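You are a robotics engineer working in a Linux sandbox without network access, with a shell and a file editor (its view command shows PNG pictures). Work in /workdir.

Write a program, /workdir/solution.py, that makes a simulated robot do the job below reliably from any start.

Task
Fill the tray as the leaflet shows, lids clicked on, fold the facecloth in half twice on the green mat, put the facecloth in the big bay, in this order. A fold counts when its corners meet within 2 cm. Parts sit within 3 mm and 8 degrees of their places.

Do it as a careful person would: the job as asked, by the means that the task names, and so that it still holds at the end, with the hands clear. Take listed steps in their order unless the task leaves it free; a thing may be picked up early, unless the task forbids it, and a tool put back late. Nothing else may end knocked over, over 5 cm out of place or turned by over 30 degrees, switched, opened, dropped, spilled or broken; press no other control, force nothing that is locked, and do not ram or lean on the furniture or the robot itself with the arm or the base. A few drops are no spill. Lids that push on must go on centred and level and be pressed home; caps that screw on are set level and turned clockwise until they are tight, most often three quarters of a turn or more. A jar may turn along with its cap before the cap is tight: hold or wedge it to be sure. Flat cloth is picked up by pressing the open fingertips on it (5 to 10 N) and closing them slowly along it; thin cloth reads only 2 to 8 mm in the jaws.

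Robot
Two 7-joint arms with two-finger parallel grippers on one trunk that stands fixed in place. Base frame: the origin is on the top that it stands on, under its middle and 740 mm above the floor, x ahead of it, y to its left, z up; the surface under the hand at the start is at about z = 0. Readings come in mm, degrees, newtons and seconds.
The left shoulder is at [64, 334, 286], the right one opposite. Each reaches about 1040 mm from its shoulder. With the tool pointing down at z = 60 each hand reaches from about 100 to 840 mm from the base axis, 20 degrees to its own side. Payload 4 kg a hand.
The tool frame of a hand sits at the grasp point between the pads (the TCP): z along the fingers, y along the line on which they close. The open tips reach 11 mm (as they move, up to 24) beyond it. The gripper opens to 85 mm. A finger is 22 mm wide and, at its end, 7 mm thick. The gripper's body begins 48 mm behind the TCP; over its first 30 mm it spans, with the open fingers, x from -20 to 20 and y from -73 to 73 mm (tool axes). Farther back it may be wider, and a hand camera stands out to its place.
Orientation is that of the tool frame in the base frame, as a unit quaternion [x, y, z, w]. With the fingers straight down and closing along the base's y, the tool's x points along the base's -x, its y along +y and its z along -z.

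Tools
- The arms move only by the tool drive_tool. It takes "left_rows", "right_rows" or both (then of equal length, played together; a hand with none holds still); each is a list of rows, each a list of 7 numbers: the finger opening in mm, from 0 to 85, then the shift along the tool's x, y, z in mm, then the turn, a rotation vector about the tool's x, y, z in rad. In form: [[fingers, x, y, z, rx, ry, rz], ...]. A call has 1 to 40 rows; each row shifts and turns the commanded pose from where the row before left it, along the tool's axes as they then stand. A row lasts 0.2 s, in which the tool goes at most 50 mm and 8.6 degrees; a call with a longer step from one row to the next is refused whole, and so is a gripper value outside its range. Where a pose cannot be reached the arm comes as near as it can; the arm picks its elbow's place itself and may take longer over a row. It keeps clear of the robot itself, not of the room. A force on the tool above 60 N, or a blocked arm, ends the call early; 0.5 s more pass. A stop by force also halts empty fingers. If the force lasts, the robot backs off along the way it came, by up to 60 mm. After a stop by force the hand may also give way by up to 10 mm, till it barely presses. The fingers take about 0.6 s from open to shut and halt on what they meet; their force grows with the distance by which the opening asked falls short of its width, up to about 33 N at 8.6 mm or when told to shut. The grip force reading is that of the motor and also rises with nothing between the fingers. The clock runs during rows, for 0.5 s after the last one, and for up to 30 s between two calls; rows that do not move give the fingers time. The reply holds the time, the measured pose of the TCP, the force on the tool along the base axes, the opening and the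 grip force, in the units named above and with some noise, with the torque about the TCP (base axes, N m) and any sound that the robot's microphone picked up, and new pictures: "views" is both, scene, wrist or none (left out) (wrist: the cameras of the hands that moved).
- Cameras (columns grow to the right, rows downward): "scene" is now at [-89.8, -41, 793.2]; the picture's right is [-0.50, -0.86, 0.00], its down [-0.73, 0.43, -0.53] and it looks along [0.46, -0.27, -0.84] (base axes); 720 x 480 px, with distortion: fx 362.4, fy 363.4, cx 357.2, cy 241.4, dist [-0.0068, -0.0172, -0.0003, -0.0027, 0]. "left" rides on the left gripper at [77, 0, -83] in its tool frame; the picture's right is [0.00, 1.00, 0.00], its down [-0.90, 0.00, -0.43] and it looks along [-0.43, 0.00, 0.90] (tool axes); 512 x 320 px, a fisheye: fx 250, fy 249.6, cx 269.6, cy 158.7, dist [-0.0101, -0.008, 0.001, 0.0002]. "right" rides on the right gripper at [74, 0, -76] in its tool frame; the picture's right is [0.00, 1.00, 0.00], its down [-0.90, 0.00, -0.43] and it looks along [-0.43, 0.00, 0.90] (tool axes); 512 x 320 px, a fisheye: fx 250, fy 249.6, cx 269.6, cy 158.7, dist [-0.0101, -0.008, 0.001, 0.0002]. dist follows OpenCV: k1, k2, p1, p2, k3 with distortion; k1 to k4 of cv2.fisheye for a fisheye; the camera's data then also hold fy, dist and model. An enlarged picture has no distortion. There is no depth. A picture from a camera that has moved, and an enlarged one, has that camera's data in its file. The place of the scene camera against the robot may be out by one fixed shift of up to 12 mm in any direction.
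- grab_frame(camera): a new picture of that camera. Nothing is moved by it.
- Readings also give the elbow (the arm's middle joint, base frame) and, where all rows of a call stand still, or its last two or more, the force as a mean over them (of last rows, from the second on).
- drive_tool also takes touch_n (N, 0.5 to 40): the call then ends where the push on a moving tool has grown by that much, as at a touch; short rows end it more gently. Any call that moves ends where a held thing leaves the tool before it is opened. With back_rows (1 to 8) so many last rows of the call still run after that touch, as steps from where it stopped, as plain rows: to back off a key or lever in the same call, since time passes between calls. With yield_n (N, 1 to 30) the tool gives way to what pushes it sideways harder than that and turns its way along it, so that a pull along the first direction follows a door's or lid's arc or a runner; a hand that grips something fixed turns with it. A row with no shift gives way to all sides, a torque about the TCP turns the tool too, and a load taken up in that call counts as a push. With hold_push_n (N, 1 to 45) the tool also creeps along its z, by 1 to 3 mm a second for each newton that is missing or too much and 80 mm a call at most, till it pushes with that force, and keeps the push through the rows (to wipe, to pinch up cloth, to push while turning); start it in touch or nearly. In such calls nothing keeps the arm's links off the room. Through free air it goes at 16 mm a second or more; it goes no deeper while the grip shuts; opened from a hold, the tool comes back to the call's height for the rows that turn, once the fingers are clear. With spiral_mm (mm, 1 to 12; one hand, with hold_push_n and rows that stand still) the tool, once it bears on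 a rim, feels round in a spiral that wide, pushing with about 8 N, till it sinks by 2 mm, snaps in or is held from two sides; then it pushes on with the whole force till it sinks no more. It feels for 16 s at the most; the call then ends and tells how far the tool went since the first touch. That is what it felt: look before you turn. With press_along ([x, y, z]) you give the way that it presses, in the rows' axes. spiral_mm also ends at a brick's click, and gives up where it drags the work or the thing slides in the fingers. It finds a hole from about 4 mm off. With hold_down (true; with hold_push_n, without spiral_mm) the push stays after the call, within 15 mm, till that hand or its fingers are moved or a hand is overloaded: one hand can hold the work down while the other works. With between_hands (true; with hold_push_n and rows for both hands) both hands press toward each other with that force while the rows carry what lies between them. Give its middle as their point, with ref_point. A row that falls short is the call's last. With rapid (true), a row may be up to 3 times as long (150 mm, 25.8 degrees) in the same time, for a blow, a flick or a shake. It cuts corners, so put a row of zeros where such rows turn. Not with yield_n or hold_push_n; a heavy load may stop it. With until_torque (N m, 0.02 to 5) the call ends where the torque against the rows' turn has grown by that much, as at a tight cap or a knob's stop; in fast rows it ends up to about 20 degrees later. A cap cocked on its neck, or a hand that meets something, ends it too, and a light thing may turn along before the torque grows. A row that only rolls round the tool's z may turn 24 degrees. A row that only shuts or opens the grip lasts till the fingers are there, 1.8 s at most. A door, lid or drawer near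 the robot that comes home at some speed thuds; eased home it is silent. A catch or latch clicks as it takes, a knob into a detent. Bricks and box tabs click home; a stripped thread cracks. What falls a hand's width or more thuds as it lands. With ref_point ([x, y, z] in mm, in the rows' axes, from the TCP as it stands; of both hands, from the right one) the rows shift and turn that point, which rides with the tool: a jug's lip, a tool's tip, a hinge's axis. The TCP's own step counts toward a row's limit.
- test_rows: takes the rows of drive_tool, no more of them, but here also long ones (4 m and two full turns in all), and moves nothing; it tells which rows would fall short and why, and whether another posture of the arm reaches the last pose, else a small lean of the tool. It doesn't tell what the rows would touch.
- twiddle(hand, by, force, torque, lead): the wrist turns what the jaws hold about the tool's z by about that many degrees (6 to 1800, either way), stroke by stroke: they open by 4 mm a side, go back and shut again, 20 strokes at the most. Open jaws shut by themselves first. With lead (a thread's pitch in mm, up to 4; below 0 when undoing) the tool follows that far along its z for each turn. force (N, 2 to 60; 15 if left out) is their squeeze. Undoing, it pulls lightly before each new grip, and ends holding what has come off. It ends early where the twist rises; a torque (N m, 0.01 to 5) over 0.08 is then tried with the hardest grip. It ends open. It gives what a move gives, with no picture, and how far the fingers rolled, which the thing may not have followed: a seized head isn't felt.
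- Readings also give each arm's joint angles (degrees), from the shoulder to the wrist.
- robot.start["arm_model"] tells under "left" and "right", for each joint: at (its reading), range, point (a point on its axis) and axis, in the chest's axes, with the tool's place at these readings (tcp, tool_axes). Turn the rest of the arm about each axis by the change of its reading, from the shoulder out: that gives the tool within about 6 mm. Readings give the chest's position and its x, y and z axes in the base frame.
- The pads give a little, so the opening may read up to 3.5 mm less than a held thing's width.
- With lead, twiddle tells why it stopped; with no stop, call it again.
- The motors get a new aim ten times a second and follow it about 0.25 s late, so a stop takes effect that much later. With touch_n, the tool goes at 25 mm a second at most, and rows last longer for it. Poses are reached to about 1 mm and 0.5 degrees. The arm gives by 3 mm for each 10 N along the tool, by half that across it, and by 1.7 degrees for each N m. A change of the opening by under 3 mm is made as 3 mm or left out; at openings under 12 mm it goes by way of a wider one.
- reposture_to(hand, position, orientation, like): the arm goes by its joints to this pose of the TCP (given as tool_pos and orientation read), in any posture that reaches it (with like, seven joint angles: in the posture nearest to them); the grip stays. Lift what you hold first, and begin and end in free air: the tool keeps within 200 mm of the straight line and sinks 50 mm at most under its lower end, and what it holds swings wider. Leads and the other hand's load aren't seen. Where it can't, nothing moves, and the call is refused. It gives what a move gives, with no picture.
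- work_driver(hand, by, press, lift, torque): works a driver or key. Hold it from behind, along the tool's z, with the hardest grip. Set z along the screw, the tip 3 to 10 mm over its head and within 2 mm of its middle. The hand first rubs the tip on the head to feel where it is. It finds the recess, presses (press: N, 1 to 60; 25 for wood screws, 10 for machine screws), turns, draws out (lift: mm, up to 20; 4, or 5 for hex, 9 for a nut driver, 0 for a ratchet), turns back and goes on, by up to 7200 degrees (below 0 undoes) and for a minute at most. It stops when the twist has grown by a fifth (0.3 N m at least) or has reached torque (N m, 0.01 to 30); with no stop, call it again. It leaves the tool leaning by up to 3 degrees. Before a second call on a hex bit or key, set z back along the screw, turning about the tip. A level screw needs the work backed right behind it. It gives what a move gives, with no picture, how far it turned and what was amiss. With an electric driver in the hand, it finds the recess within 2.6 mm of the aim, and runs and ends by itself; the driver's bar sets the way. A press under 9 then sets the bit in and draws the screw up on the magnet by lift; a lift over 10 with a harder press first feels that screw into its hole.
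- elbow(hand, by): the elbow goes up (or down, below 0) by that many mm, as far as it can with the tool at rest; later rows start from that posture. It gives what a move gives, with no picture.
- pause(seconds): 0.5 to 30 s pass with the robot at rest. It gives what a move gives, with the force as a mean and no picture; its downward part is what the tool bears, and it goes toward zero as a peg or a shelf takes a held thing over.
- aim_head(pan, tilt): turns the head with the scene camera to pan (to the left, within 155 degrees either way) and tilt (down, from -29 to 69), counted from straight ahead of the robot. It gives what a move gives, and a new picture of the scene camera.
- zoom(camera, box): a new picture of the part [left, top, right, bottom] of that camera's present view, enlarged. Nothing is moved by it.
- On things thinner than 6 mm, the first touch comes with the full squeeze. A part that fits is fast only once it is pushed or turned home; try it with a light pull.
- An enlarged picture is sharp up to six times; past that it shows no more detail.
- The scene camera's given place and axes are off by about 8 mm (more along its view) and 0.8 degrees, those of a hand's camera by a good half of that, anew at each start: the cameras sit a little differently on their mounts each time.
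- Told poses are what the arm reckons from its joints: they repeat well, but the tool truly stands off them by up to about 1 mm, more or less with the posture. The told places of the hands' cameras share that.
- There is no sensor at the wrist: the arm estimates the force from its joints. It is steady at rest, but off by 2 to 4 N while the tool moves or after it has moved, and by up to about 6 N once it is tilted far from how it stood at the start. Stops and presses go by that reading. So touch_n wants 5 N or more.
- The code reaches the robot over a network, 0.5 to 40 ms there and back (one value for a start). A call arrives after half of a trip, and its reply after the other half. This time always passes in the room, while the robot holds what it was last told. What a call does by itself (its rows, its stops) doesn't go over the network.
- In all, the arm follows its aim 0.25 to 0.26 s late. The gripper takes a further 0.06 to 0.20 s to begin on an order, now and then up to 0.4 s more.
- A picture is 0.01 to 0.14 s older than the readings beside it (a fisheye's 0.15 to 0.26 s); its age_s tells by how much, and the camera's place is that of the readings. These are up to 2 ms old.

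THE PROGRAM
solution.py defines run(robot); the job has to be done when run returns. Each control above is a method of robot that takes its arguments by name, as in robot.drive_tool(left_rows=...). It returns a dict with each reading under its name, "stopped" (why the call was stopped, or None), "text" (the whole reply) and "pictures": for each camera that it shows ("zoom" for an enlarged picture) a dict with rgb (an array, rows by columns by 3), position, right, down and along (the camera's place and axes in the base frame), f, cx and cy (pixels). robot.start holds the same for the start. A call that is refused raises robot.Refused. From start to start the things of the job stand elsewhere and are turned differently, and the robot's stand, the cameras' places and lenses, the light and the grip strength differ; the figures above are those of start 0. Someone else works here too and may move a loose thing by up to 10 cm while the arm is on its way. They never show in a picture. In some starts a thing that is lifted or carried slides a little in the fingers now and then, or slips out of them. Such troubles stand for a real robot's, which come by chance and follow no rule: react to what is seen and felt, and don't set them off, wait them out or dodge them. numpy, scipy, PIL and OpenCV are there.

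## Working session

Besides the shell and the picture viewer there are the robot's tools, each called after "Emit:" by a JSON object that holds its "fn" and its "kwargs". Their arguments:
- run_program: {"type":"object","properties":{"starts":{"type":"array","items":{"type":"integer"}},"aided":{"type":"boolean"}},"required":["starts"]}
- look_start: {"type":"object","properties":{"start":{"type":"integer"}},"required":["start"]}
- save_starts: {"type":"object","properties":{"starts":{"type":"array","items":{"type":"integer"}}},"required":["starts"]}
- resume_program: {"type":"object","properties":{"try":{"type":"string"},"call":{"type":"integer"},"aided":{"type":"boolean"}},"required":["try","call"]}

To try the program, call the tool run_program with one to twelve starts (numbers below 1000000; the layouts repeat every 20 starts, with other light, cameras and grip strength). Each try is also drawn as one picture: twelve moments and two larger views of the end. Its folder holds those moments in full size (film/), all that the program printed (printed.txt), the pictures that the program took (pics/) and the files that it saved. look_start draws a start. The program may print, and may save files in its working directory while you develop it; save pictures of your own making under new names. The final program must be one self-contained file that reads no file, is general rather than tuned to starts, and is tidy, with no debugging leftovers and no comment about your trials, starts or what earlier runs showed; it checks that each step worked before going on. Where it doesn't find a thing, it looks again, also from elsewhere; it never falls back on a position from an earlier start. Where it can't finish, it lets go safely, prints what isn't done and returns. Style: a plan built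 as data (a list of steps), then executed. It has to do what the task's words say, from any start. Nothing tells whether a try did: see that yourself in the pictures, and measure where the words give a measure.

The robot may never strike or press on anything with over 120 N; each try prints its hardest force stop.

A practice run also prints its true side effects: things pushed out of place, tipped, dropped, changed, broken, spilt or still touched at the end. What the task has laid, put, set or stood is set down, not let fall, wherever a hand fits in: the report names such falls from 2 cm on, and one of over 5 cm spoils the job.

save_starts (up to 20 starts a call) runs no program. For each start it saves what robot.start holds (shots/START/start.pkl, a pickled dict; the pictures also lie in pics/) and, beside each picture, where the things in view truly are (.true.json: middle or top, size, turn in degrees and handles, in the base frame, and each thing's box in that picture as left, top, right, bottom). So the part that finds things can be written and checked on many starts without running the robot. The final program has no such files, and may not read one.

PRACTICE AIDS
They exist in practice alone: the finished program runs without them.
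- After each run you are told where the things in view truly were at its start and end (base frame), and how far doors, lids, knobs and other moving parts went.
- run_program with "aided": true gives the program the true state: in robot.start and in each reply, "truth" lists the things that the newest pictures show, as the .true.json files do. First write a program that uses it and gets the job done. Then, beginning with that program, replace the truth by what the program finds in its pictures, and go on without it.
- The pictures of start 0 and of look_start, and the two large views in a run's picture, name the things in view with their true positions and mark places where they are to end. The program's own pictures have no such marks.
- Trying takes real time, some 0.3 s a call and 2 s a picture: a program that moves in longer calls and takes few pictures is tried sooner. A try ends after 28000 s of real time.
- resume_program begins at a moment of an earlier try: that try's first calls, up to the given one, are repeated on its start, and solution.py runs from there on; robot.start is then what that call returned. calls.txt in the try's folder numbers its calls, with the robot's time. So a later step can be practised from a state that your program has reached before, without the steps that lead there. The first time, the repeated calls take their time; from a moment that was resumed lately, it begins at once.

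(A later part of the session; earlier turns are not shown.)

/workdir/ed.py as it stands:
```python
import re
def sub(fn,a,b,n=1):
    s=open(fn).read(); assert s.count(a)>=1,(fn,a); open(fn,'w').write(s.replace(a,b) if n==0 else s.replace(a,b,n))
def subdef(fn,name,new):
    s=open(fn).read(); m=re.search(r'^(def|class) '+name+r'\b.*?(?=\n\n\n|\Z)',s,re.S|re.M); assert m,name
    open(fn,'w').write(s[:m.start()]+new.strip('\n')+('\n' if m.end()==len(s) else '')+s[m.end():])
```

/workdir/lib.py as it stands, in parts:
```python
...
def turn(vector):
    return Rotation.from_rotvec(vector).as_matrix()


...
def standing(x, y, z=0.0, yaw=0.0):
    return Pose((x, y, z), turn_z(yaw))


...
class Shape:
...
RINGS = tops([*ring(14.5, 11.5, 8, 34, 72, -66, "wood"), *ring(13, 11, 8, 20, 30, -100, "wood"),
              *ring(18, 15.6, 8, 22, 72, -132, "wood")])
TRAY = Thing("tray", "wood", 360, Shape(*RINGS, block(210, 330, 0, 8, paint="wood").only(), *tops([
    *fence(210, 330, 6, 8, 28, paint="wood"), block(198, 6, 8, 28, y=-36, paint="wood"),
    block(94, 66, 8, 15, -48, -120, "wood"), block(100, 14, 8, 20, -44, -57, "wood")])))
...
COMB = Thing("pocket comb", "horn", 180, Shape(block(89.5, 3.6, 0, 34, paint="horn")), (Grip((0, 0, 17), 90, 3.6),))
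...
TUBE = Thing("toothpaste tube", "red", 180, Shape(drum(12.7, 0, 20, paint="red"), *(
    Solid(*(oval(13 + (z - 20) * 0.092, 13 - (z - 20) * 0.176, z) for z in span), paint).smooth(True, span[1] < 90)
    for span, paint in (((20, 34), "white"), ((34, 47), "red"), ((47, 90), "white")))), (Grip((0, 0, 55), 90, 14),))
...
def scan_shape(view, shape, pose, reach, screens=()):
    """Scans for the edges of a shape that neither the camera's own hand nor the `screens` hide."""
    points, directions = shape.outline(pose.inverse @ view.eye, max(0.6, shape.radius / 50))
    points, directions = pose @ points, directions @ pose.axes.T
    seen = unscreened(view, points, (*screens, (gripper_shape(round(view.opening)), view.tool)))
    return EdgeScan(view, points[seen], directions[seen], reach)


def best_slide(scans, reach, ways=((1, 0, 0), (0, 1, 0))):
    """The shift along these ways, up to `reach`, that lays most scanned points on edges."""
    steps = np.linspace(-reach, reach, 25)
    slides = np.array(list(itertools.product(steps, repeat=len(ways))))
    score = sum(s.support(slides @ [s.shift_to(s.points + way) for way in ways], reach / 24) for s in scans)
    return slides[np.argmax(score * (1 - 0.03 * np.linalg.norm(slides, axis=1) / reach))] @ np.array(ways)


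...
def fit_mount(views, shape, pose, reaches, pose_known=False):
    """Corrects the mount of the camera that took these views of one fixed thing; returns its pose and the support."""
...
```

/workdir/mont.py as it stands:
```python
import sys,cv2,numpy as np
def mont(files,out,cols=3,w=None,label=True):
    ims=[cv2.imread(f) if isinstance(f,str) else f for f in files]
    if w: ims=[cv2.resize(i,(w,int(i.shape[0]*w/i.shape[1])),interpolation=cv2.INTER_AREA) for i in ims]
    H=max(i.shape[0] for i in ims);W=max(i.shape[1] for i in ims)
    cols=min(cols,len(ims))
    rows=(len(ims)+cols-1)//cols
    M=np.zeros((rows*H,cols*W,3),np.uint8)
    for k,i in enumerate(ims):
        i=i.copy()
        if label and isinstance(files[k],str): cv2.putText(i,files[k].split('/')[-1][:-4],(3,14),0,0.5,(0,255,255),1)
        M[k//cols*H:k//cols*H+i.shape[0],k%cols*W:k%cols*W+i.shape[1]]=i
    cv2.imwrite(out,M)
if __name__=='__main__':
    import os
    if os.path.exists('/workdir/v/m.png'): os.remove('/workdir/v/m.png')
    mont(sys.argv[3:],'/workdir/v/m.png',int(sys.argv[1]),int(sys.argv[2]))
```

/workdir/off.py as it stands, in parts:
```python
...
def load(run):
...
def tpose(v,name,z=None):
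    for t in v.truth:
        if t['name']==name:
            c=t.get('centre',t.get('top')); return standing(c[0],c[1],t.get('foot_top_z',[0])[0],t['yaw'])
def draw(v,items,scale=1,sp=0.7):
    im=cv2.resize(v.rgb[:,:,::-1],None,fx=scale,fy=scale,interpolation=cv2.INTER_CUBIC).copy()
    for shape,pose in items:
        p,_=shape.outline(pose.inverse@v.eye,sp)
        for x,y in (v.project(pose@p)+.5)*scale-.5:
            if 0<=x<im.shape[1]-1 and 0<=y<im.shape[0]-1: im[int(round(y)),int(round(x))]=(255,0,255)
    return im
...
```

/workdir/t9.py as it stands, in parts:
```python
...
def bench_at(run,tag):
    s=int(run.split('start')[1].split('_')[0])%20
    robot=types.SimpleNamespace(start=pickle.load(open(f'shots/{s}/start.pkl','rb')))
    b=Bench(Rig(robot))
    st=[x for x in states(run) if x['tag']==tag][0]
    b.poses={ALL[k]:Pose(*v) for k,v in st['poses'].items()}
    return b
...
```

Emit:
{"fn": "run_program", "kwargs": {"starts": [6,10,16,2,23,45,67,88], "aided": true}}

```text
start 6: the program ran to its end; ended at 414 s after 278 calls; force stops 0; side effects: none; picture: runs/013_start6/film.png
truly, at the start (base frame, mm): soap case middle [432.0, -705.0, 10.0], turned 43.0 degrees; soap bar middle [514.0, -621.0, 12.0], turned 45.0 degrees; pocket comb middle [684.0, -565.0, 25.0], turned 35.0 degrees; toothbrush middle [612.0, -617.0, 68.0], turned -55.0 degrees; toothpaste tube middle [746.0, -622.0, 45.0], turned -48.0 degrees; balm stick middle [464.0, -788.0, 26.0], turned 148.0 degrees; soap case lid middle [577.0, -521.0, 11.0], turned 41.0 degrees; toothbrush cap middle [633.0, -446.0, 32.0], turned 127.0 degrees; balm cap middle [669.0, -691.0, 11.0], turned -32.0 degrees; facecloth middle [105.0, -163.0, 22.0], its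 own corners [[136.0, -96.0, 27.0], [138.0, -186.0, 2.0], [181.0, -133.0, 3.0], [-34.0, -153.0, 3.0]], 24% lying open; green mat top [173.0, -251.0, 0.0], turned -45.0 degrees; big bay top [444.0, -440.0, 8.0], turned -45.0 degrees; tray middle [400.0, -484.0, 17.0], turned -45.0 degrees; brush holder middle [662.0, -581.0, 15.0], turned -55.0 degrees; wash set leaflet middle [667.0, -278.0, 133.0], turned -50.0 degrees
truly, at the end (base frame, mm): soap case middle [281.0, -535.0, 18.0], turned -45.0 degrees; soap bar middle [281.0, -535.0, 24.0], turned -45.0 degrees; pocket comb middle [328.0, -493.0, 25.0], turned -45.0 degrees; toothbrush middle [404.0, -582.0, 68.0], turned -42.0 degrees; toothpaste tube middle [356.0, -629.0, 53.0], turned -45.0 degrees; balm stick middle [350.0, -576.0, 34.0], turned 158.0 degrees; soap case lid middle [281.0, -535.0, 30.0], turned -45.0 degrees; toothbrush cap middle [404.0, -582.0, 100.0], turned 5.0 degrees; balm cap middle [350.0, -576.0, 53.0], turned -44.0 degrees; facecloth middle [105.0, -163.0, 22.0], its own corners [[136.0, -96.0, 27.0], [138.0, -186.0, 2.0], [181.0, -133.0, 3.0], [-34.0, -153.0, 3.0]], 24% lying open; green mat top [173.0, -251.0, 0.0], turned -45.0 degrees; big bay top [444.0, -440.0, 8.0], turned -45.0 degrees; tray middle [400.0, -484.0, 17.0], turned -45.0 degrees; brush holder middle [662.0, -581.0, 15.0], turned -55.0 degrees; wash set leaflet middle [667.0, -278.0, 133.0], turned -50.0 degrees

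start 10: the program ran to its end; ended at 485 s after 304 calls; force stops 0; side effects: none; picture: runs/013_start10/film.png
truly, at the start (base frame, mm): soap case middle [775.0, -621.0, 10.0], turned 1.0 degrees; soap bar middle [468.0, -675.0, 12.0], turned 56.0 degrees; pocket comb middle [638.0, -608.0, 25.0], turned 42.0 degrees; toothbrush middle [571.0, -667.0, 68.0], turned -48.0 degrees; toothpaste tube middle [505.0, -766.0, 45.0], turned -54.0 degrees; balm stick middle [547.0, -715.0, 26.0], turned 109.0 degrees; soap case lid middle [574.0, -526.0, 11.0], turned 41.0 degrees; toothbrush cap middle [585.0, -807.0, 32.0], turned 49.0 degrees; balm cap middle [445.0, -739.0, 11.0], turned 137.0 degrees; facecloth middle [166.0, -189.0, 22.0], its own corners [[158.0, -119.0, 18.0], [203.0, -189.0, 2.0], [217.0, -137.0, 4.0], [36.0, -252.0, 5.0]], 23% lying open; green mat top [173.0, -251.0, 0.0], turned -45.0 degrees; big bay top [444.0, -440.0, 8.0], turned -45.0 degrees; wash set leaflet middle [629.0, -214.0, 133.0], turned -26.0 degrees; tray middle [400.0, -484.0, 17.0], turned -45.0 degrees
truly, at the end (base frame, mm): soap case middle [281.0, -536.0, 18.0], turned 135.0 degrees; soap bar middle [281.0, -535.0, 24.0], turned -45.0 degrees; pocket comb middle [405.0, -490.0, 10.0], turned -39.0 degrees; toothbrush middle [404.0, -583.0, 68.0], turned -45.0 degrees; toothpaste tube middle [449.0, -440.0, 53.0], turned 14.0 degrees; balm stick middle [350.0, -576.0, 34.0], turned 134.0 degrees; soap case lid middle [281.0, -536.0, 30.0], turned -45.0 degrees; toothbrush cap middle [404.0, -583.0, 100.0], turned -36.0 degrees; balm cap middle [350.0, -576.0, 53.0], turned 163.0 degrees; facecloth middle [166.0, -189.0, 22.0], its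 own corners [[158.0, -119.0, 18.0], [203.0, -189.0, 2.0], [217.0, -137.0, 4.0], [36.0, -252.0, 5.0]], 23% lying open; green mat top [173.0, -251.0, 0.0], turned -45.0 degrees; big bay top [444.0, -440.0, 8.0], turned -45.0 degrees; tray middle [400.0, -484.0, 17.0], turned -45.0 degrees; brush holder middle [618.0, -626.0, 15.0], turned -48.0 degrees; wash set leaflet middle [629.0, -214.0, 133.0], turned -26.0 degrees

start 16: the program ran to its end; ended at 442 s after 305 calls; force stops 0; side effects: none; picture: runs/013_start16/film.png
truly, at the start (base frame, mm): soap case middle [554.0, -848.0, 10.0], turned -148.0 degrees; soap bar middle [546.0, -563.0, 12.0], turned 131.0 degrees; pocket comb middle [652.0, -585.0, 25.0], turned 45.0 degrees; toothbrush middle [589.0, -648.0, 68.0], turned -45.0 degrees; toothpaste tube middle [511.0, -666.0, 45.0], turned -1.0 degrees; balm stick middle [445.0, -710.0, 26.0], turned 110.0 degrees; soap case lid middle [730.0, -673.0, 11.0], turned 160.0 degrees; toothbrush cap middle [588.0, -761.0, 32.0], turned 4.0 degrees; balm cap middle [622.0, -471.0, 11.0], turned -123.0 degrees; facecloth middle [199.0, -187.0, 22.0], its own corners [[240.0, -123.0, 9.0], [235.0, -207.0, 2.0], [270.0, -146.0, 3.0], [54.0, -198.0, 3.0]], 24% lying open; green mat top [173.0, -251.0, 0.0], turned -45.0 degrees; big bay top [444.0, -440.0, 8.0], turned -45.0 degrees; wash set leaflet middle [556.0, -137.0, 133.0], turned -37.0 degrees
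truly, at the end (base frame, mm): soap case middle [280.0, -535.0, 18.0], turned 135.0 degrees; soap bar middle [280.0, -535.0, 24.0], turned 135.0 degrees; pocket comb middle [328.0, -492.0, 25.0], turned -45.0 degrees; toothbrush middle [404.0, -582.0, 68.0], turned -43.0 degrees; toothpaste tube middle [356.0, -629.0, 53.0], turned -46.0 degrees; balm stick middle [350.0, -577.0, 34.0], turned 107.0 degrees; soap case lid middle [280.0, -535.0, 30.0], turned 135.0 degrees; toothbrush cap middle [404.0, -582.0, 100.0], turned -82.0 degrees; balm cap middle [350.0, -577.0, 53.0], turned -78.0 degrees; facecloth middle [199.0, -187.0, 22.0], its own corners [[240.0, -123.0, 9.0], [235.0, -207.0, 2.0], [270.0, -146.0, 3.0], [54.0, -198.0, 3.0]], 24% lying open; green mat top [173.0, -251.0, 0.0], turned -45.0 degrees; big bay top [444.0, -440.0, 8.0], turned -45.0 degrees; tray middle [400.0, -484.0, 17.0], turned -45.0 degrees; wash set leaflet middle [556.0, -137.0, 133.0], turned -37.0 degrees; brush holder middle [633.0, -605.0, 15.0], turned -45.0 degrees

start 2: the program ran to its end; ended at 431 s after 289 calls; force stops 0; side effects: none; picture: runs/013_start2/film.png
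truly, at the start (base frame, mm): soap case middle [435.0, -702.0, 10.0], turned -146.0 degrees; soap bar middle [595.0, -874.0, 12.0], turned -51.0 degrees; pocket comb middle [631.0, -599.0, 25.0], turned 48.0 degrees; toothbrush middle [572.0, -666.0, 68.0], turned -42.0 degrees; toothpaste tube middle [609.0, -502.0, 45.0], turned -21.0 degrees; balm stick middle [707.0, -724.0, 26.0], turned 53.0 degrees; soap case lid middle [552.0, -564.0, 11.0], turned -145.0 degrees; toothbrush cap middle [698.0, -651.0, 32.0], turned 70.0 degrees; balm cap middle [490.0, -610.0, 11.0], turned 170.0 degrees; facecloth middle [112.0, -214.0, 21.0], its own corners [[109.0, -142.0, 18.0], [152.0, -211.0, 2.0], [170.0, -147.0, 3.0], [-18.0, -282.0, 5.0]], 24% lying open; green mat top [173.0, -251.0, 0.0], turned -45.0 degrees; big bay top [444.0, -440.0, 8.0], turned -45.0 degrees; tray middle [400.0, -484.0, 17.0], turned -45.0 degrees; wash set leaflet middle [668.0, -296.0, 133.0], turned -46.0 degrees; brush holder middle [613.0, -619.0, 15.0], turned -42.0 degrees
truly, at the end (base frame, mm): soap case middle [280.0, -535.0, 18.0], turned 135.0 degrees; soap bar middle [280.0, -535.0, 24.0], turned -45.0 degrees; pocket comb middle [327.0, -493.0, 25.0], turned -45.0 degrees; toothbrush middle [404.0, -581.0, 68.0], turned -45.0 degrees; toothpaste tube middle [356.0, -629.0, 53.0], turned -45.0 degrees; balm stick middle [351.0, -576.0, 34.0], turned 29.0 degrees; soap case lid middle [280.0, -535.0, 30.0], turned 135.0 degrees; toothbrush cap middle [404.0, -581.0, 100.0], turned -30.0 degrees; balm cap middle [351.0, -576.0, 53.0], turned -106.0 degrees; facecloth middle [112.0, -214.0, 21.0], its own corners [[109.0, -142.0, 18.0], [152.0, -211.0, 2.0], [170.0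, -147.0, 3.0], [-18.0, -282.0, 5.0]], 24% lying open; green mat top [173.0, -251.0, 0.0], turned -45.0 degrees; big bay top [444.0, -440.0, 8.0], turned -45.0 degrees; tray middle [400.0, -484.0, 17.0], turned -45.0 degrees; brush holder middle [613.0, -619.0, 15.0], turned -42.0 degrees; wash set leaflet middle [668.0, -296.0, 133.0], turned -46.0 degrees

start 23: the program ran to its end; ended at 441 s after 316 calls; force stops 0; side effects: none; picture: runs/013_start23/film.png
truly, at the start (base frame, mm): soap case middle [610.0, -789.0, 10.0], turned -41.0 degrees; soap bar middle [439.0, -735.0, 12.0], turned 168.0 degrees; pocket comb middle [627.0, -637.0, 25.0], turned 41.0 degrees; toothbrush middle [559.0, -695.0, 68.0], turned -49.0 degrees; toothpaste tube middle [720.0, -729.0, 45.0], turned 119.0 degrees; balm stick middle [691.0, -681.0, 26.0], turned 130.0 degrees; soap case lid middle [579.0, -547.0, 11.0], turned 67.0 degrees; toothbrush cap middle [394.0, -682.0, 32.0], turned 125.0 degrees; balm cap middle [744.0, -649.0, 11.0], turned 90.0 degrees; facecloth middle [186.0, -208.0, 22.0], its own corners [[202.0, -138.0, 18.0], [224.0, -219.0, 2.0], [253.0, -166.0, 3.0], [41.0, -217.0, 5.0]], 23% lying open; green mat top [173.0, -251.0, 0.0], turned -45.0 degrees; big bay top [444.0, -440.0, 8.0], turned -45.0 degrees; wash set leaflet middle [609.0, -259.0, 133.0], turned -48.0 degrees; tray middle [400.0, -484.0, 17.0], turned -45.0 degrees
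truly, at the end (base frame, mm): soap case middle [281.0, -536.0, 18.0], turned -45.0 degrees; soap bar middle [283.0, -538.0, 24.0], turned 135.0 degrees; pocket comb middle [328.0, -494.0, 25.0], turned -45.0 degrees; toothbrush middle [404.0, -582.0, 68.0], turned -43.0 degrees; toothpaste tube middle [357.0, -629.0, 53.0], turned 130.0 degrees; balm stick middle [349.0, -577.0, 34.0], turned 108.0 degrees; soap case lid middle [281.0, -536.0, 30.0], turned 135.0 degrees; toothbrush cap middle [404.0, -582.0, 100.0], turned 52.0 degrees; balm cap middle [349.0, -577.0, 53.0], turned 85.0 degrees; facecloth middle [186.0, -208.0, 22.0], its own corners [[202.0, -138.0, 18.0], [224.0, -219.0, 2.0], [253.0, -166.0, 3.0], [41.0, -217.0, 5.0]], 23% lying open; green mat top [173.0, -251.0, 0.0], turned -45.0 degrees; big bay top [443.0, -440.0, 8.0], turned -45.0 degrees; tray middle [399.0, -485.0, 17.0], turned -45.0 degrees; brush holder middle [606.0, -654.0, 15.0], turned -49.0 degrees; wash set leaflet middle [609.0, -259.0, 133.0], turned -48.0 degrees

start 45: the program ran to its end; ended at 392 s after 266 calls; force stops 0; side effects: none; picture: runs/013_start45/film.png
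truly, at the start (base frame, mm): soap case middle [457.0, -745.0, 10.0], turned 107.0 degrees; soap bar middle [794.0, -536.0, 12.0], turned 44.0 degrees; pocket comb middle [652.0, -585.0, 25.0], turned 45.0 degrees; toothbrush middle [589.0, -648.0, 68.0], turned -45.0 degrees; toothpaste tube middle [717.0, -668.0, 45.0], turned 119.0 degrees; balm stick middle [497.0, -842.0, 26.0], turned -81.0 degrees; soap case lid middle [571.0, -538.0, 11.0], turned 32.0 degrees; toothbrush cap middle [556.0, -789.0, 32.0], turned -141.0 degrees; balm cap middle [488.0, -675.0, 11.0], turned -118.0 degrees; facecloth middle [156.0, -165.0, 21.0], its own corners [[152.0, -96.0, 18.0], [195.0, -163.0, 2.0], [220.0, -100.0, 3.0], [25.0, -233.0, 4.0]], 24% lying open; green mat top [173.0, -251.0, 0.0], turned -45.0 degrees; big bay top [444.0, -440.0, 8.0], turned -45.0 degrees; wash set leaflet middle [592.0, -166.0, 133.0], turned -61.0 degrees; tray middle [400.0, -484.0, 17.0], turned -45.0 degrees; brush holder middle [633.0, -605.0, 15.0], turned -45.0 degrees
truly, at the end (base frame, mm): soap case middle [280.0, -535.0, 18.0], turned 135.0 degrees; soap bar middle [281.0, -535.0, 24.0], turned -45.0 degrees; pocket comb middle [329.0, -494.0, 25.0], turned -45.0 degrees; toothbrush middle [404.0, -582.0, 68.0], turned -44.0 degrees; toothpaste tube middle [358.0, -628.0, 53.0], turned 132.0 degrees; balm stick middle [350.0, -577.0, 34.0], turned -72.0 degrees; soap case lid middle [280.0, -535.0, 30.0], turned -45.0 degrees; toothbrush cap middle [404.0, -582.0, 100.0], turned 145.0 degrees; balm cap middle [350.0, -577.0, 53.0], turned -124.0 degrees; facecloth middle [156.0, -165.0, 21.0], its own corners [[152.0, -96.0, 18.0], [195.0, -163.0, 2.0], [220.0, -100.0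, 3.0], [25.0, -233.0, 4.0]], 24% lying open; green mat top [173.0, -251.0, 0.0], turned -45.0 degrees; big bay top [444.0, -440.0, 8.0], turned -45.0 degrees; tray middle [400.0, -484.0, 17.0], turned -45.0 degrees; wash set leaflet middle [592.0, -166.0, 133.0], turned -61.0 degrees; brush holder middle [633.0, -605.0, 15.0], turned -45.0 degrees

start 67: the program ran to its end; ended at 69 s after 34 calls; force stops 0; side effects: none; picture: runs/013_start67/film.png
truly, at the start (base frame, mm): soap case middle [455.0, -725.0, 10.0], turned 30.0 degrees; soap bar middle [526.0, -578.0, 12.0], turned -110.0 degrees; pocket comb middle [629.0, -592.0, 25.0], turned 47.0 degrees; toothbrush middle [569.0, -658.0, 68.0], turned -43.0 degrees; toothpaste tube middle [596.0, -836.0, 45.0], turned -50.0 degrees; balm stick middle [611.0, -784.0, 26.0], turned 1.0 degrees; soap case lid middle [656.0, -452.0, 11.0], turned 40.0 degrees; toothbrush cap middle [513.0, -822.0, 32.0], turned 110.0 degrees; balm cap middle [710.0, -637.0, 11.0], turned 44.0 degrees; facecloth middle [148.0, -167.0, 21.0], its own corners [[135.0, -90.0, 11.0], [186.0, -160.0, 2.0], [202.0, -99.0, 3.0], [20.0, -246.0, 5.0]], 23% lying open; green mat top [173.0, -251.0, 0.0], turned -45.0 degrees; big bay top [444.0, -440.0, 8.0], turned -45.0 degrees; tray middle [400.0, -484.0, 17.0], turned -45.0 degrees; brush holder middle [611.0, -612.0, 15.0], turned -43.0 degrees; wash set leaflet middle [664.0, -208.0, 133.0], turned -44.0 degrees
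truly, at the end (base frame, mm): soap case middle [455.0, -725.0, 10.0], turned 30.0 degrees; soap bar middle [526.0, -578.0, 12.0], turned -110.0 degrees; pocket comb middle [629.0, -592.0, 25.0], turned 47.0 degrees; toothbrush middle [569.0, -658.0, 68.0], turned -43.0 degrees; toothpaste tube middle [596.0, -836.0, 45.0], turned -50.0 degrees; balm stick middle [611.0, -784.0, 26.0], turned 1.0 degrees; soap case lid middle [656.0, -452.0, 11.0], turned 40.0 degrees; toothbrush cap middle [513.0, -822.0, 32.0], turned 110.0 degrees; balm cap middle [710.0, -637.0, 11.0], turned 44.0 degrees; facecloth middle [148.0, -167.0, 21.0], its own corners [[135.0, -90.0, 11.0], [186.0, -160.0, 2.0], [202.0, -99.0, 3.0], [20.0, -246.0, 5.0]], 23% lying open; green mat top [173.0, -251.0, 0.0], turned -45.0 degrees; big bay top [444.0, -440.0, 8.0], turned -45.0 degrees; tray middle [400.0, -484.0, 17.0], turned -45.0 degrees; brush holder middle [611.0, -612.0, 15.0], turned -43.0 degrees; wash set leaflet middle [664.0, -208.0, 133.0], turned -44.0 degrees

start 88: the program ran to its end; ended at 523 s after 366 calls; force stops 0; side effects: balm cap on the floor; picture: runs/013_start88/film.png
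truly, at the start (base frame, mm): soap case middle [448.0, -706.0, 10.0], turned 75.0 degrees; soap bar middle [770.0, -653.0, 12.0], turned -124.0 degrees; pocket comb middle [628.0, -621.0, 25.0], turned 48.0 degrees; toothbrush middle [568.0, -687.0, 68.0], turned -42.0 degrees; toothpaste tube middle [617.0, -539.0, 45.0], turned 39.0 degrees; balm stick middle [586.0, -488.0, 26.0], turned -46.0 degrees; soap case lid middle [522.0, -589.0, 11.0], turned 42.0 degrees; toothbrush cap middle [484.0, -800.0, 32.0], turned 72.0 degrees; balm cap middle [634.0, -763.0, 11.0], turned -47.0 degrees; facecloth middle [120.0, -155.0, 22.0], its own corners [[130.0, -78.0, 17.0], [157.0, -161.0, 2.0], [191.0, -126.0, 20.0], [-16.0, -191.0, 5.0]], 22% lying open; green mat top [173.0, -251.0, 0.0], turned -45.0 degrees; big bay top [444.0, -440.0, 8.0], turned -45.0 degrees; tray middle [400.0, -484.0, 17.0], turned -45.0 degrees; wash set leaflet middle [672.0, -297.0, 133.0], turned -50.0 degrees
truly, at the end (base frame, mm): soap case middle [280.0, -535.0, 18.0], turned 135.0 degrees; soap bar middle [280.0, -535.0, 24.0], turned 135.0 degrees; pocket comb middle [328.0, -493.0, 25.0], turned -45.0 degrees; toothbrush middle [404.0, -582.0, 68.0], turned -44.0 degrees; toothpaste tube middle [334.0, -607.0, 42.0], turned -49.0 degrees; balm stick middle [350.0, -576.0, 34.0], turned -60.0 degrees; soap case lid middle [280.0, -535.0, 30.0], turned -45.0 degrees; toothbrush cap middle [404.0, -582.0, 100.0], turned 16.0 degrees; balm cap middle [332.0, -975.0, -731.0], turned -141.0 degrees; facecloth middle [120.0, -155.0, 22.0], its own corners [[130.0, -78.0, 17.0], [157.0, -161.0, 2.0], [191.0, -126.0, 20.0], [-16.0, -191.0, 5.0]], 22% lying open; green mat top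 [173.0, -251.0, 0.0], turned -45.0 degrees; big bay top [444.0, -440.0, 8.0], turned -45.0 degrees; tray middle [400.0, -484.0, 17.0], turned -45.0 degrees; brush holder middle [610.0, -641.0, 15.0], turned -42.0 degrees; wash set leaflet middle [672.0, -297.0, 133.0], turned -50.0 degrees
```

```bash
cd /workdir; for s in 6 10 16 2 23 45 67 88; do echo "== $s"; grep -E "SLIPPED|MOVED|FAILED|MISSED|SPIRAL|STOP|Error|Failed|END|#" runs/013_start$s/log.txt | grep -v "heard : snap" | cut -c1-230 | head -14; done
```

```text
== 6
FAILED the toothpaste tube was not found again
END 414.4 872.36
== 10
  STOP 115 stopped in row 16 (right hand): the held thing left the tool; the commanded pose is now the measured one
  # 115 stopped in row 16 (right hand) : the held thing left the tool; the commanded pose is now the measured one
  SLIPPED [333.9 -497.8 94.1] {'name': 'pocket comb', 'centre': [405.0, -490.0, 10.0], 'size': [90.0, 4.0, 34.0], 'yaw': -39.0, 'tilt': 90, 'foot_top_z': [8.0, 12.0]}
FAILED the pocket comb was not found again
  MOVED toothpaste tube TRUE[0.3 -0.7 0.] yaw 0 tilt 0/0
FAILED the toothpaste tube was not found again
END 485.3 990.04
== 16
FAILED the pocket comb was not found again
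FAILED the toothpaste tube was not found again
END 441.8 925.78
== 2
FAILED the toothpaste tube was not found again
END 430.5 876.81
== 23
FAILED the toothpaste tube was not found again
END 441.0 956.59
== 45
FAILED the toothpaste tube was not found again
END 392.2 827.9
== 67
    raise StepFailed("the tray's seats could not be measured")
<run_path>.StepFailed: the tray's seats could not be measured
END 68.6 126.06
== 88
  MOVED soap case lid TRUE[15.8 71.1 -0.1] yaw 10 tilt 0/0
  STOP 272 stopped in row 5 (right hand): the held thing left the tool; the commanded pose is now the measured one
  # 272 stopped in row 5 (right hand) : the held thing left the tool; the commanded pose is now the measured one
  SLIPPED [365.6 -637.7 115.9] {'name': 'toothpaste tube', 'centre': [337.0, -605.0, 42.0], 'size': [39.0, 27.0, 90.0], 'yaw': -51.0, 'tilt': 67, 'foot_top_z': [7.0, 78.0]}
FAILED the toothpaste tube was not found again
  # 333 the right tool went since the first touch : [0.1, 0.2, -1.4]
  SPIRAL [0.4 0.1 0.9] [-2.1 -2.1 8.5]
  STOP 351 stopped in row 13 (right hand): the held thing left the tool; the commanded pose is now the measured one
  # 351 heard : thud
  # 351 stopped in row 13 (right hand) : the held thing left the tool; the commanded pose is now the measured one
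  SLIPPED [478.5 -659.5 176.3] {'name': 'balm cap', 'centre': [490.0, -754.0, 9.0], 'size': [18.0, 18.0, 22.0], 'yaw': -135.0, 'tilt': 90, 'foot_top_z': [-2.0, 20.0]}
  # 354 heard : thud, thud
FAILED the balm cap was not found again
END 523.4 1052.72
```

```bash
cd /workdir
head -8 runs/013_start67/log.txt | cut -c1-200; grep -h -E "(measure|spot) (toothpaste|pocket)" runs/013_start{6,16,2}/log.txt | cut -c1-140; python3 - <<'E'
import sys; sys.path.insert(0,'/workdir')
from off import *
s=pickle.load(open('shots/2/start.pkl','rb')); print(s['arm_model']['right']['range'])
V=load('013_start67'); ims=[v.rgb[:,:,::-1] for v in V[2:6:2]]
V=load('013_start6'); T=[v for v in V if v.tag=='toothpaste tube']; print([(v.n,v.side) for v in T])
ims+=[draw(v,[(TUBE.shape,tpose(v,'toothpaste tube'))],1,2) for v in (T[1],T[8],T[9])]
V=load('013_start10'); T=[v for v in V if v.tag=='pocket comb']; print([(v.n,v.side) for v in T])
ims+=[v.rgb[:,:,::-1] for v in T[4:6]]
V=load('013_start16'); T=[v for v in V if v.tag=='pocket comb']
ims+=[draw(v,[(COMB.shape,tpose(v,'pocket comb'))],1,2) for v in T[8:10]]
mont(ims,'v/m.png',3,440)
E
```

```text
spot tray 0.72 0.59 0.47 0.43 0.36 TRUE[4.2 -7.9 -0.] yaw -0 tilt 0/0
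spot tray 0.70 0.59 0.46 0.42 0.42 TRUE[8.4 -6.7 -0.] yaw -2 tilt 0/0
mount [-5.5 1.9 -4. -0.1 -0.1 0.] 0.29 [403.9 -485. -0.] -47.28 [6.3 19.8 531.9]
mount [-4. 1.8 -6.5 -0. -0.1 -0.] 0.31 [406.5 -485.9 -0.] -47.79 [6.3 19.8 531.9]
mount [-4.1 1.9 -6.7 -0. -0.1 -0.] 0.31 [406.8 -486. -0.] -47.88 [6.3 19.8 531.9]
Traceback (most recent call last):
  File "solution.py", line 1441, in run
    TAG[0]=f.__name__; f(bench); log(f.__name__,bench.rig.readings['t'],time.time()-T0)
spot toothpaste tube 0.70 0.59 0.60 0.56 TRUE[0.4 0.8 0.] yaw 1 tilt 0/0
  measure pocket comb 0.54 d[0.1 0.8 -0.] r[0.5 0. 0.2] TRUE[0.6 -0.3 -0.] yaw 1 tilt 0/1
  measure toothpaste tube 0.65 d[-0.1 -0.7 0.] r[0. -0. -0.8] TRUE[0.3 0.1 0.] yaw 0 tilt 0/0
  measure toothpaste tube 0.59 d[0.1 0.2 0.] r[0. -0. -0.1] TRUE[0.4 0.3 0.] yaw 0 tilt 0/0
  measure toothpaste tube 0.45 d[0.5 -0.7 -0.1] r[0.1 -0.5 0.] TRUE[2.1 -0.9 -0.2] yaw 0 tilt 0/1
  measure toothpaste tube 0.42 d[-1.7 0.8 0.5] r[0.5 0.5 -0.] TRUE[0.6 0.2 0.4] yaw 0 tilt 0/1
spot toothpaste tube []
spot toothpaste tube 0.33 0.31 0.32 0.33 0.31 TRUE[-196.8 381. 0.] yaw -55 tilt 0/0
spot toothpaste tube 0.60 0.60 0.50 0.53 TRUE[0.8 2.1 0.] yaw 2 tilt 0/0
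  measure pocket comb 0.42 d[0.7 -0.6 -0.7] r[0.2 0.3 -0.2] TRUE[1.1 -1.5 -0.7] yaw -1 tilt 0/0
  measure pocket comb 0.4 d[-1.8 -2.3 0.1] r[-1.2 -0.8 3.6] TRUE[-1.7 -2.7 0.] yaw 3 tilt 0/1
spot pocket comb 0.22 0.25 0.23 0.13 0.19 TRUE[-46.1 25.2 0.] yaw 79 tilt 0/0
spot pocket comb 0.34 0.34 0.27 0.21 0.21 TRUE[300.6 -149.7 -8.] yaw -88 tilt 0/0
  measure toothpaste tube 0.62 d[-0.9 -2.3 0.] r[0. -0. -2.7] TRUE[-0.1 -0.1 0.] yaw -1 tilt 0/0
  measure toothpaste tube 0.59 d[-0. 0.1 0.] r[0. -0. 0.] TRUE[-0.1 -0. 0.] yaw -1 tilt 0/0
  measure toothpaste tube 0.4 d[-0.6 1. 0.2] r[0.7 0.1 -1.2] TRUE[0.2 1.4 0.2] yaw -1 tilt 0/1
  measure toothpaste tube 0.43 d[-1.7 -0.2 0.5] r[0.1 0.6 -1.1] TRUE[-0.5 0.7 0.4] yaw -1 tilt 0/1
spot toothpaste tube []
spot toothpaste tube 0.26 0.26 0.25 0.25 0.23 TRUE[-207.1 421.3 -0.] yaw 24 tilt 0/0
spot toothpaste tube 0.64 0.63 0.50 0.48 TRUE[-1.1 1.4 0.] yaw 1 tilt 0/0
  measure pocket comb 0.55 d[-0.2 0.4 0.1] r[0.6 -0.3 -0.6] TRUE[0.2 0.3 0.] yaw 0 tilt 0/1
  measure toothpaste tube 0.55 d[0.5 -1. 0.] r[0. -0. -0.9] TRUE[-0.6 0.4 0.] yaw 0 tilt 0/0
  measure toothpaste tube 0.53 d[-0.1 0.1 0.] r[0. -0. 0.] TRUE[-0.7 0.5 0.] yaw 0 tilt 0/0
  measure toothpaste tube 0.37 d[-0.6 0.9 0.1] r[0.7 -0. -0.3] TRUE[-0. 1.2 0.] yaw -0 tilt 0/1
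  measure toothpaste tube 0.41 d[-1.3 0.6 0.5] r[0.5 0.4 -0.4] TRUE[-0.4 0.9 0.5] yaw -0 tilt 0/1
spot toothpaste tube []
spot toothpaste tube 0.26 0.28 0.26 0.24 0.24 TRUE[-191.3 385.7 -8.] yaw 50 tilt 0/0
[[-175.0, 175.0], [-126.0, 126.0], [-175.0, 175.0], [2.0, 145.0], [-175.0, 175.0], [-117.0, 117.0], [-175.0, 175.0]]
[(192, 'right'), (193, 'right'), (195, 'right'), (196, 'right'), (201, 'left'), (202, 'right'), (203, 'right'), (204, 'left'), (212, 'left'), (213, 'right'), (215, 'right'), (216, 'right'), (218, 'right'), (220, 'right'), (222, 'right'), (224, 'right'), (226, 'right'), (228, 'right')]
[(104, 'right'), (105, 'right'), (107, 'right'), (108, 'right'), (116, 'right'), (117, 'left'), (120, 'right'), (122, 'right'), (124, 'right'), (125, 'right'), (127, 'right'), (129, 'right'), (131, 'right'), (133, 'right'), (135, 'right'), (137, 'right')]
```

View /workdir/v/m.png

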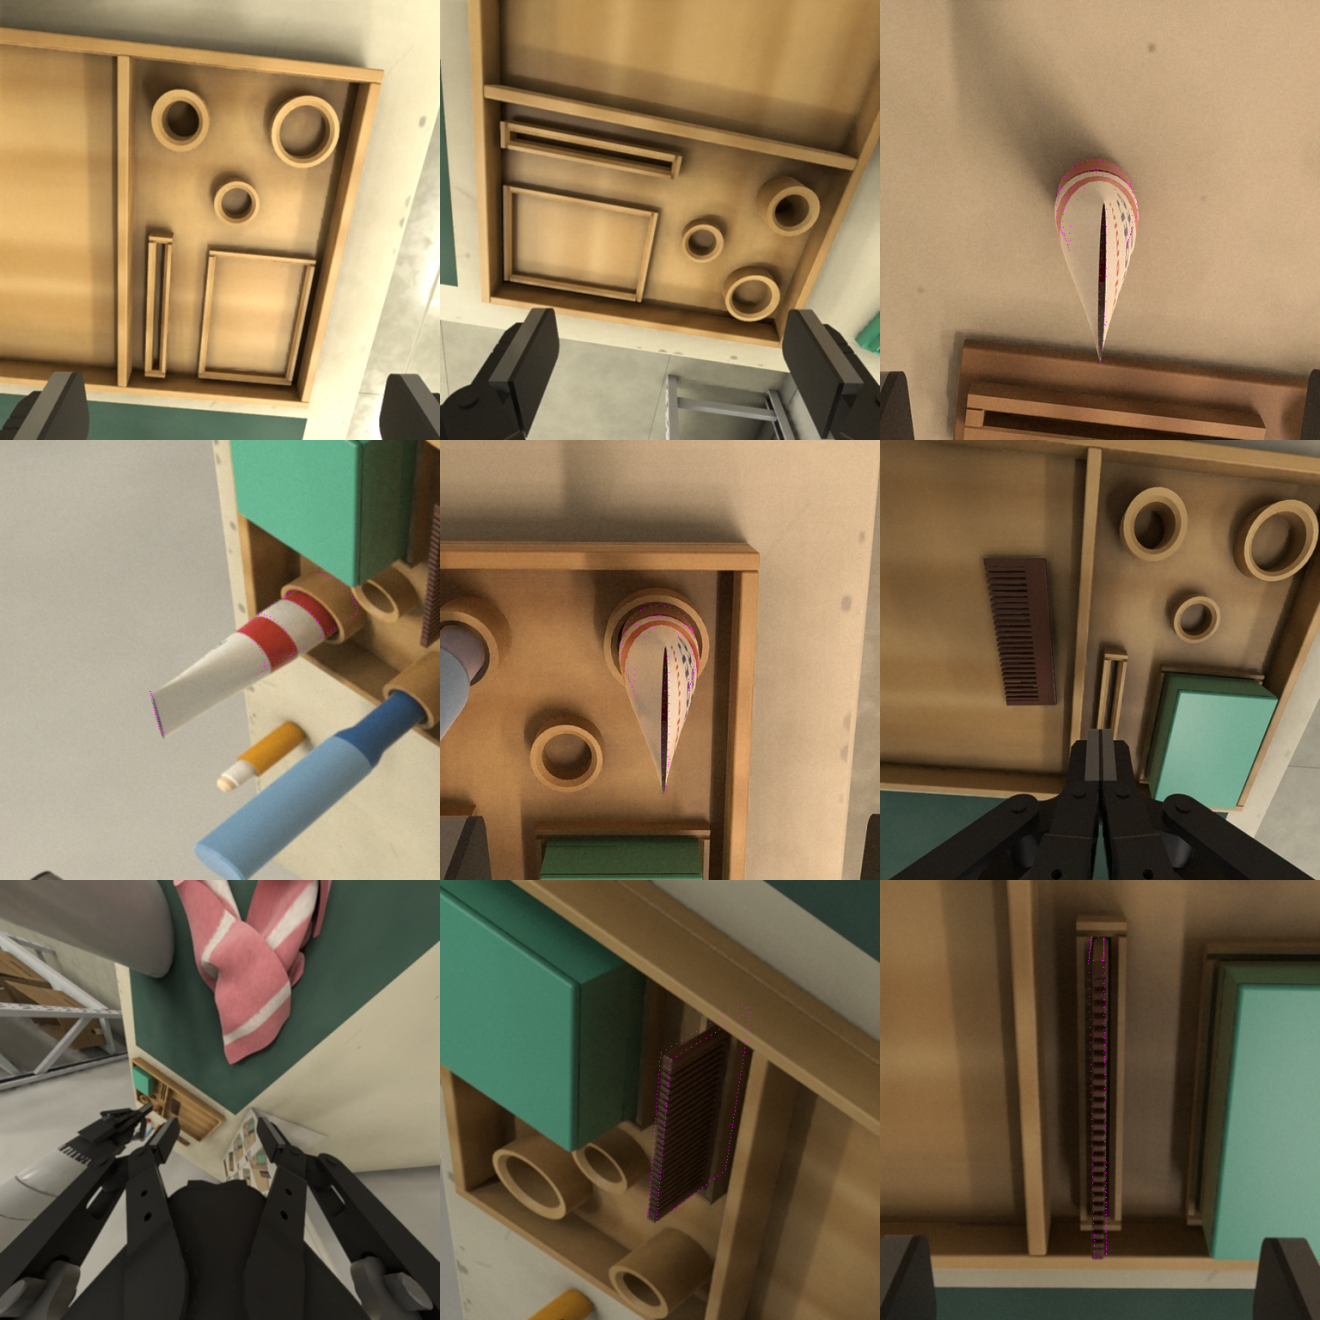

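```bash
cd /workdir && cat > t11.py <<'E'
from off import *
V=load('013_start67'); views=V[2:7]; views[0].mount[:]=0
pose=standing(408.4,-490.7,0,-47)
for r in (18,8,3):
    for v in views:
        s=scan_shape(v,Shape(*RINGS),pose,r*1.5); print(best_slide([s],r)[:2],end=' ')
    pose,sup=fit_mount(views,Shape(*RINGS),pose,(r,)); print(views[0].mount,pose.at,pose.yaw,sup)
ims=[draw(v,[(TRAY.shape,pose)],1,2) for v in views[:3]]
views[0].mount[:]=0
ims+=[draw(v,[(TRAY.shape,standing(400,-484,0,-45))],1,2) for v in views[:3]]
pose,sup=fit_mount(views,Shape(*RINGS),standing(400,-484,0,-45),(18,8,3)); print(views[0].mount,pose.at,pose.yaw,sup)
pose,sup=fit_mount(views,TRAY.shape,pose,(2,1,1)); print(views[0].mount,pose.at,pose.yaw,sup)
mont(ims,'v/m.png',3,400)
E
python3 t11.py; grep -h -E "^(mount|watcher)" runs/013*/log.txt | cut -c1-120
```

```text
[-6.   1.5] [-1.5  6. ] [-1.5  6. ] [-4.5  3. ] [-9.   7.5] [-3.11  2.26 -3.28 -0.01 -0.18 -0.04] [ 402.71 -484.96    0.  ] -46.36885406935357 0.47248605291838924
[-0.67  1.33] [0.67 0.  ] [0.67 0.67] [0.   0.67] [0.   2.67] [-3.5   2.01 -3.93  0.01 -0.25 -0.07] [ 404.65 -484.22    0.  ] -47.0465998328923 0.4360455204086455
[ 0.  -0.5] [ 0.  -0.5] [ 0.   -0.25] [0.   0.25] [0.   0.25] [-3.58  1.86 -4.85 -0.04 -0.24 -0.06] [ 405.84 -484.95    0.  ] -47.50541132675965 0.43984128530895006
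[-3.96  1.7  -8.22 -0.12 -0.17 -0.03] [ 400.49 -484.4     0.  ] -45.25872097507779 0.5632933317569199
[-3.9   1.65 -9.79 -0.21 -0.2  -0.04] [ 400.52 -484.59    0.  ] -45.24698894011754 0.6811111975017846
mount [-0.2 -0.2 -9. -0.2 0.1 0.] 0.7 [399.5 -485.7 -0.] -45.16 [6.6 16.1 510.]
watcher [-0.1 3.9 5.2 0.1 0.4 0.2] 0.59 [6.3 19.7 507.3] [61.8 31.1 -3.8 97.1 -3.6 28.2 131.4]
mount [1.3 -0.6 3.5 -0.6 0.4 0.2] 0.67 [400.4 -484.7 0.] -45.79 [7.8 17.1 496.7]
watcher [2.5 1.9 2.5 0.3 -0.3 0.4] 0.55 [4.7 15.6 508.3] [64.8 30.9 0.9 97.2 -8.4 28.6 135.3]
mount [-1.7 2.6 3.3 0.2 0.1 0.1] 0.72 [399.1 -483.9 0.] -44.9 [4.9 17.4 492.9]
watcher [-2.1 3. -6.2 -0.2 -0.1 -0.2] 0.63 [4.9 18.3 510.1] [60.4 31. -6.2 97.3 -0.6 28.2 128.5]
mount [2.7 -1.3 -3.8 -0.1 0.4 0.2] 0.66 [399.4 -485.7 -0.] -45.11 [3.8 11.5 496.1]
watcher [-0.2 -1.9 -6.4 0.3 -0.2 -0.] 0.57 [2.2 12.6 514.5] [65.2 30.9 0.8 97.2 -8.1 28.4 134.8]
mount [0.8 -0.2 -4.5 0.3 -0. 0.] 0.66 [398.4 -483.8 -0.] -44.79 [7.1 14.4 509.9]
watcher [1. -0.1 -7.2 0.2 -0.3 -0.3] 0.52 [10.8 17.4 524.6] [61.5 30.8 -5.1 97.7 -0.7 27.7 128.4]
mount [-4.1 -1.6 2.8 0.3 0.1 0.1] 0.74 [399.6 -484.5 0.] -44.68 [16. 23.9 525.2]
watcher [-4.7 2.2 -3.4 -0.1 0.1 0.] 0.55 [6.4 18.5 537.7] [59.6 31.2 -7.8 97.1 1.6 28.2 126.7]
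mount [-5.5 1.9 -4. -0.1 -0.1 0.] 0.29 [403.9 -485. -0.] -47.28 [6.3 19.8 531.9]
mount [-4. 1.8 -6.5 -0. -0.1 -0.] 0.31 [406.5 -485.9 -0.] -47.79 [6.3 19.8 531.9]
mount [-4.1 1.9 -6.7 -0. -0.1 -0.] 0.31 [406.8 -486. -0.] -47.88 [6.3 19.8 531.9]
mount [-4.1 2.6 -3.8 -0.3 0.1 0.1] 0.71 [400.7 -484.5 -0.] -45.1 [0.8 13.4 505.1]
watcher [4. 2.1 -1.6 -0.1 0. 0.3] 0.62 [7. 16.6 524.9] [65.8 30.8 1.8 97.2 -8.8 28.6 135.2]
```

```bash
cd /workdir && cat > t11.py <<'E'
from off import *
rng=np.random.default_rng(0)
R=Shape(*RINGS)
def A(views,pose):
    pose,_=fit_mount(views,R,pose,(18,8,3)); return fit_mount(views,TRAY.shape,pose,(2,1,1))
def B(views,pose):
    pose,_=fit_mount(views,R,pose,(24,)); return fit_mount(views,TRAY.shape,pose,(12,12,8,6,4,3,2,1,1))
def C(views,pose):
    return fit_mount(views,TRAY.shape,pose,(24,18,12,8,6,4,3,2,1,1))
for run in sys.argv[1:]:
    V=[v for v in load(run) if v.tag=='find_tray']; views=V[-5:]; m=views[0].mount; m[:]=0
    p0,s0=A(views,standing(400,-484,0,-45)); m0=m.copy()
    for v in views: v.e0,v.a0=v.eye,v.axes
    res={f:[] for f in (A,B,C)}
    for k in range(8):
        err=np.r_[rng.normal(0,[3.5,3.5,7]),rng.normal(0,.35,3)]
        for v in views: v.told_eye=v.e0-v.a0@err[:3]; v.told_axes=v.a0@turn(-np.radians(err[3:]))
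        st=standing(*(p0.at[:2]+rng.normal(0,6,2)),0,p0.yaw+rng.normal(0,1.5))
        for f in res:
            m[:]=0; t=time.time(); res[f].append(f(views,st)[1])
    print(run,round(s0,2),*[np.array(r) for r in res.values()],round(time.time()-t,1),flush=True)
E
(python3 t11.py 013_start67 013_start6 013_start10 013_start16 & python3 t11.py 013_start2 013_start23 013_start45 013_start88; wait)
```

```text
013_start2 0.72 [0.72 0.72 0.33 0.72 0.43 0.4  0.29 0.72] [0.72 0.72 0.72 0.72 0.72 0.71 0.72 0.72] [0.72 0.72 0.72 0.72 0.72 0.4  0.72 0.72] 0.7
013_start23 0.66 [0.42 0.29 0.3  0.45 0.66 0.42 0.66 0.66] [0.45 0.66 0.66 0.66 0.66 0.66 0.66 0.66] [0.66 0.66 0.66 0.66 0.66 0.45 0.66 0.66] 0.7
013_start45 0.66 [0.26 0.67 0.37 0.66 0.67 0.38 0.66 0.4 ] [0.66 0.67 0.44 0.66 0.67 0.67 0.66 0.35] [0.66 0.67 0.41 0.66 0.67 0.67 0.66 0.43] 0.7
013_start88 0.71 [0.7  0.3  0.3  0.7  0.43 0.71 0.7  0.7 ] [0.7  0.7  0.7  0.7  0.71 0.71 0.7  0.7 ] [0.7  0.7  0.7  0.7  0.71 0.71 0.7  0.7 ] 0.7Traceback (most recent call last):
  File "/workdir/t11.py", line 1, in <module>
    from off import *
  File "/workdir/off.py", line 36, in <module>
    if os.path.exists('/workdir/v/m.png'): os.remove('/workdir/v/m.png')
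                                           ~~~~~~~~~^^^^^^^^^^^^^^^^^^^^
FileNotFoundError: [Errno 2] No such file or directory: '/workdir/v/m.png'
```

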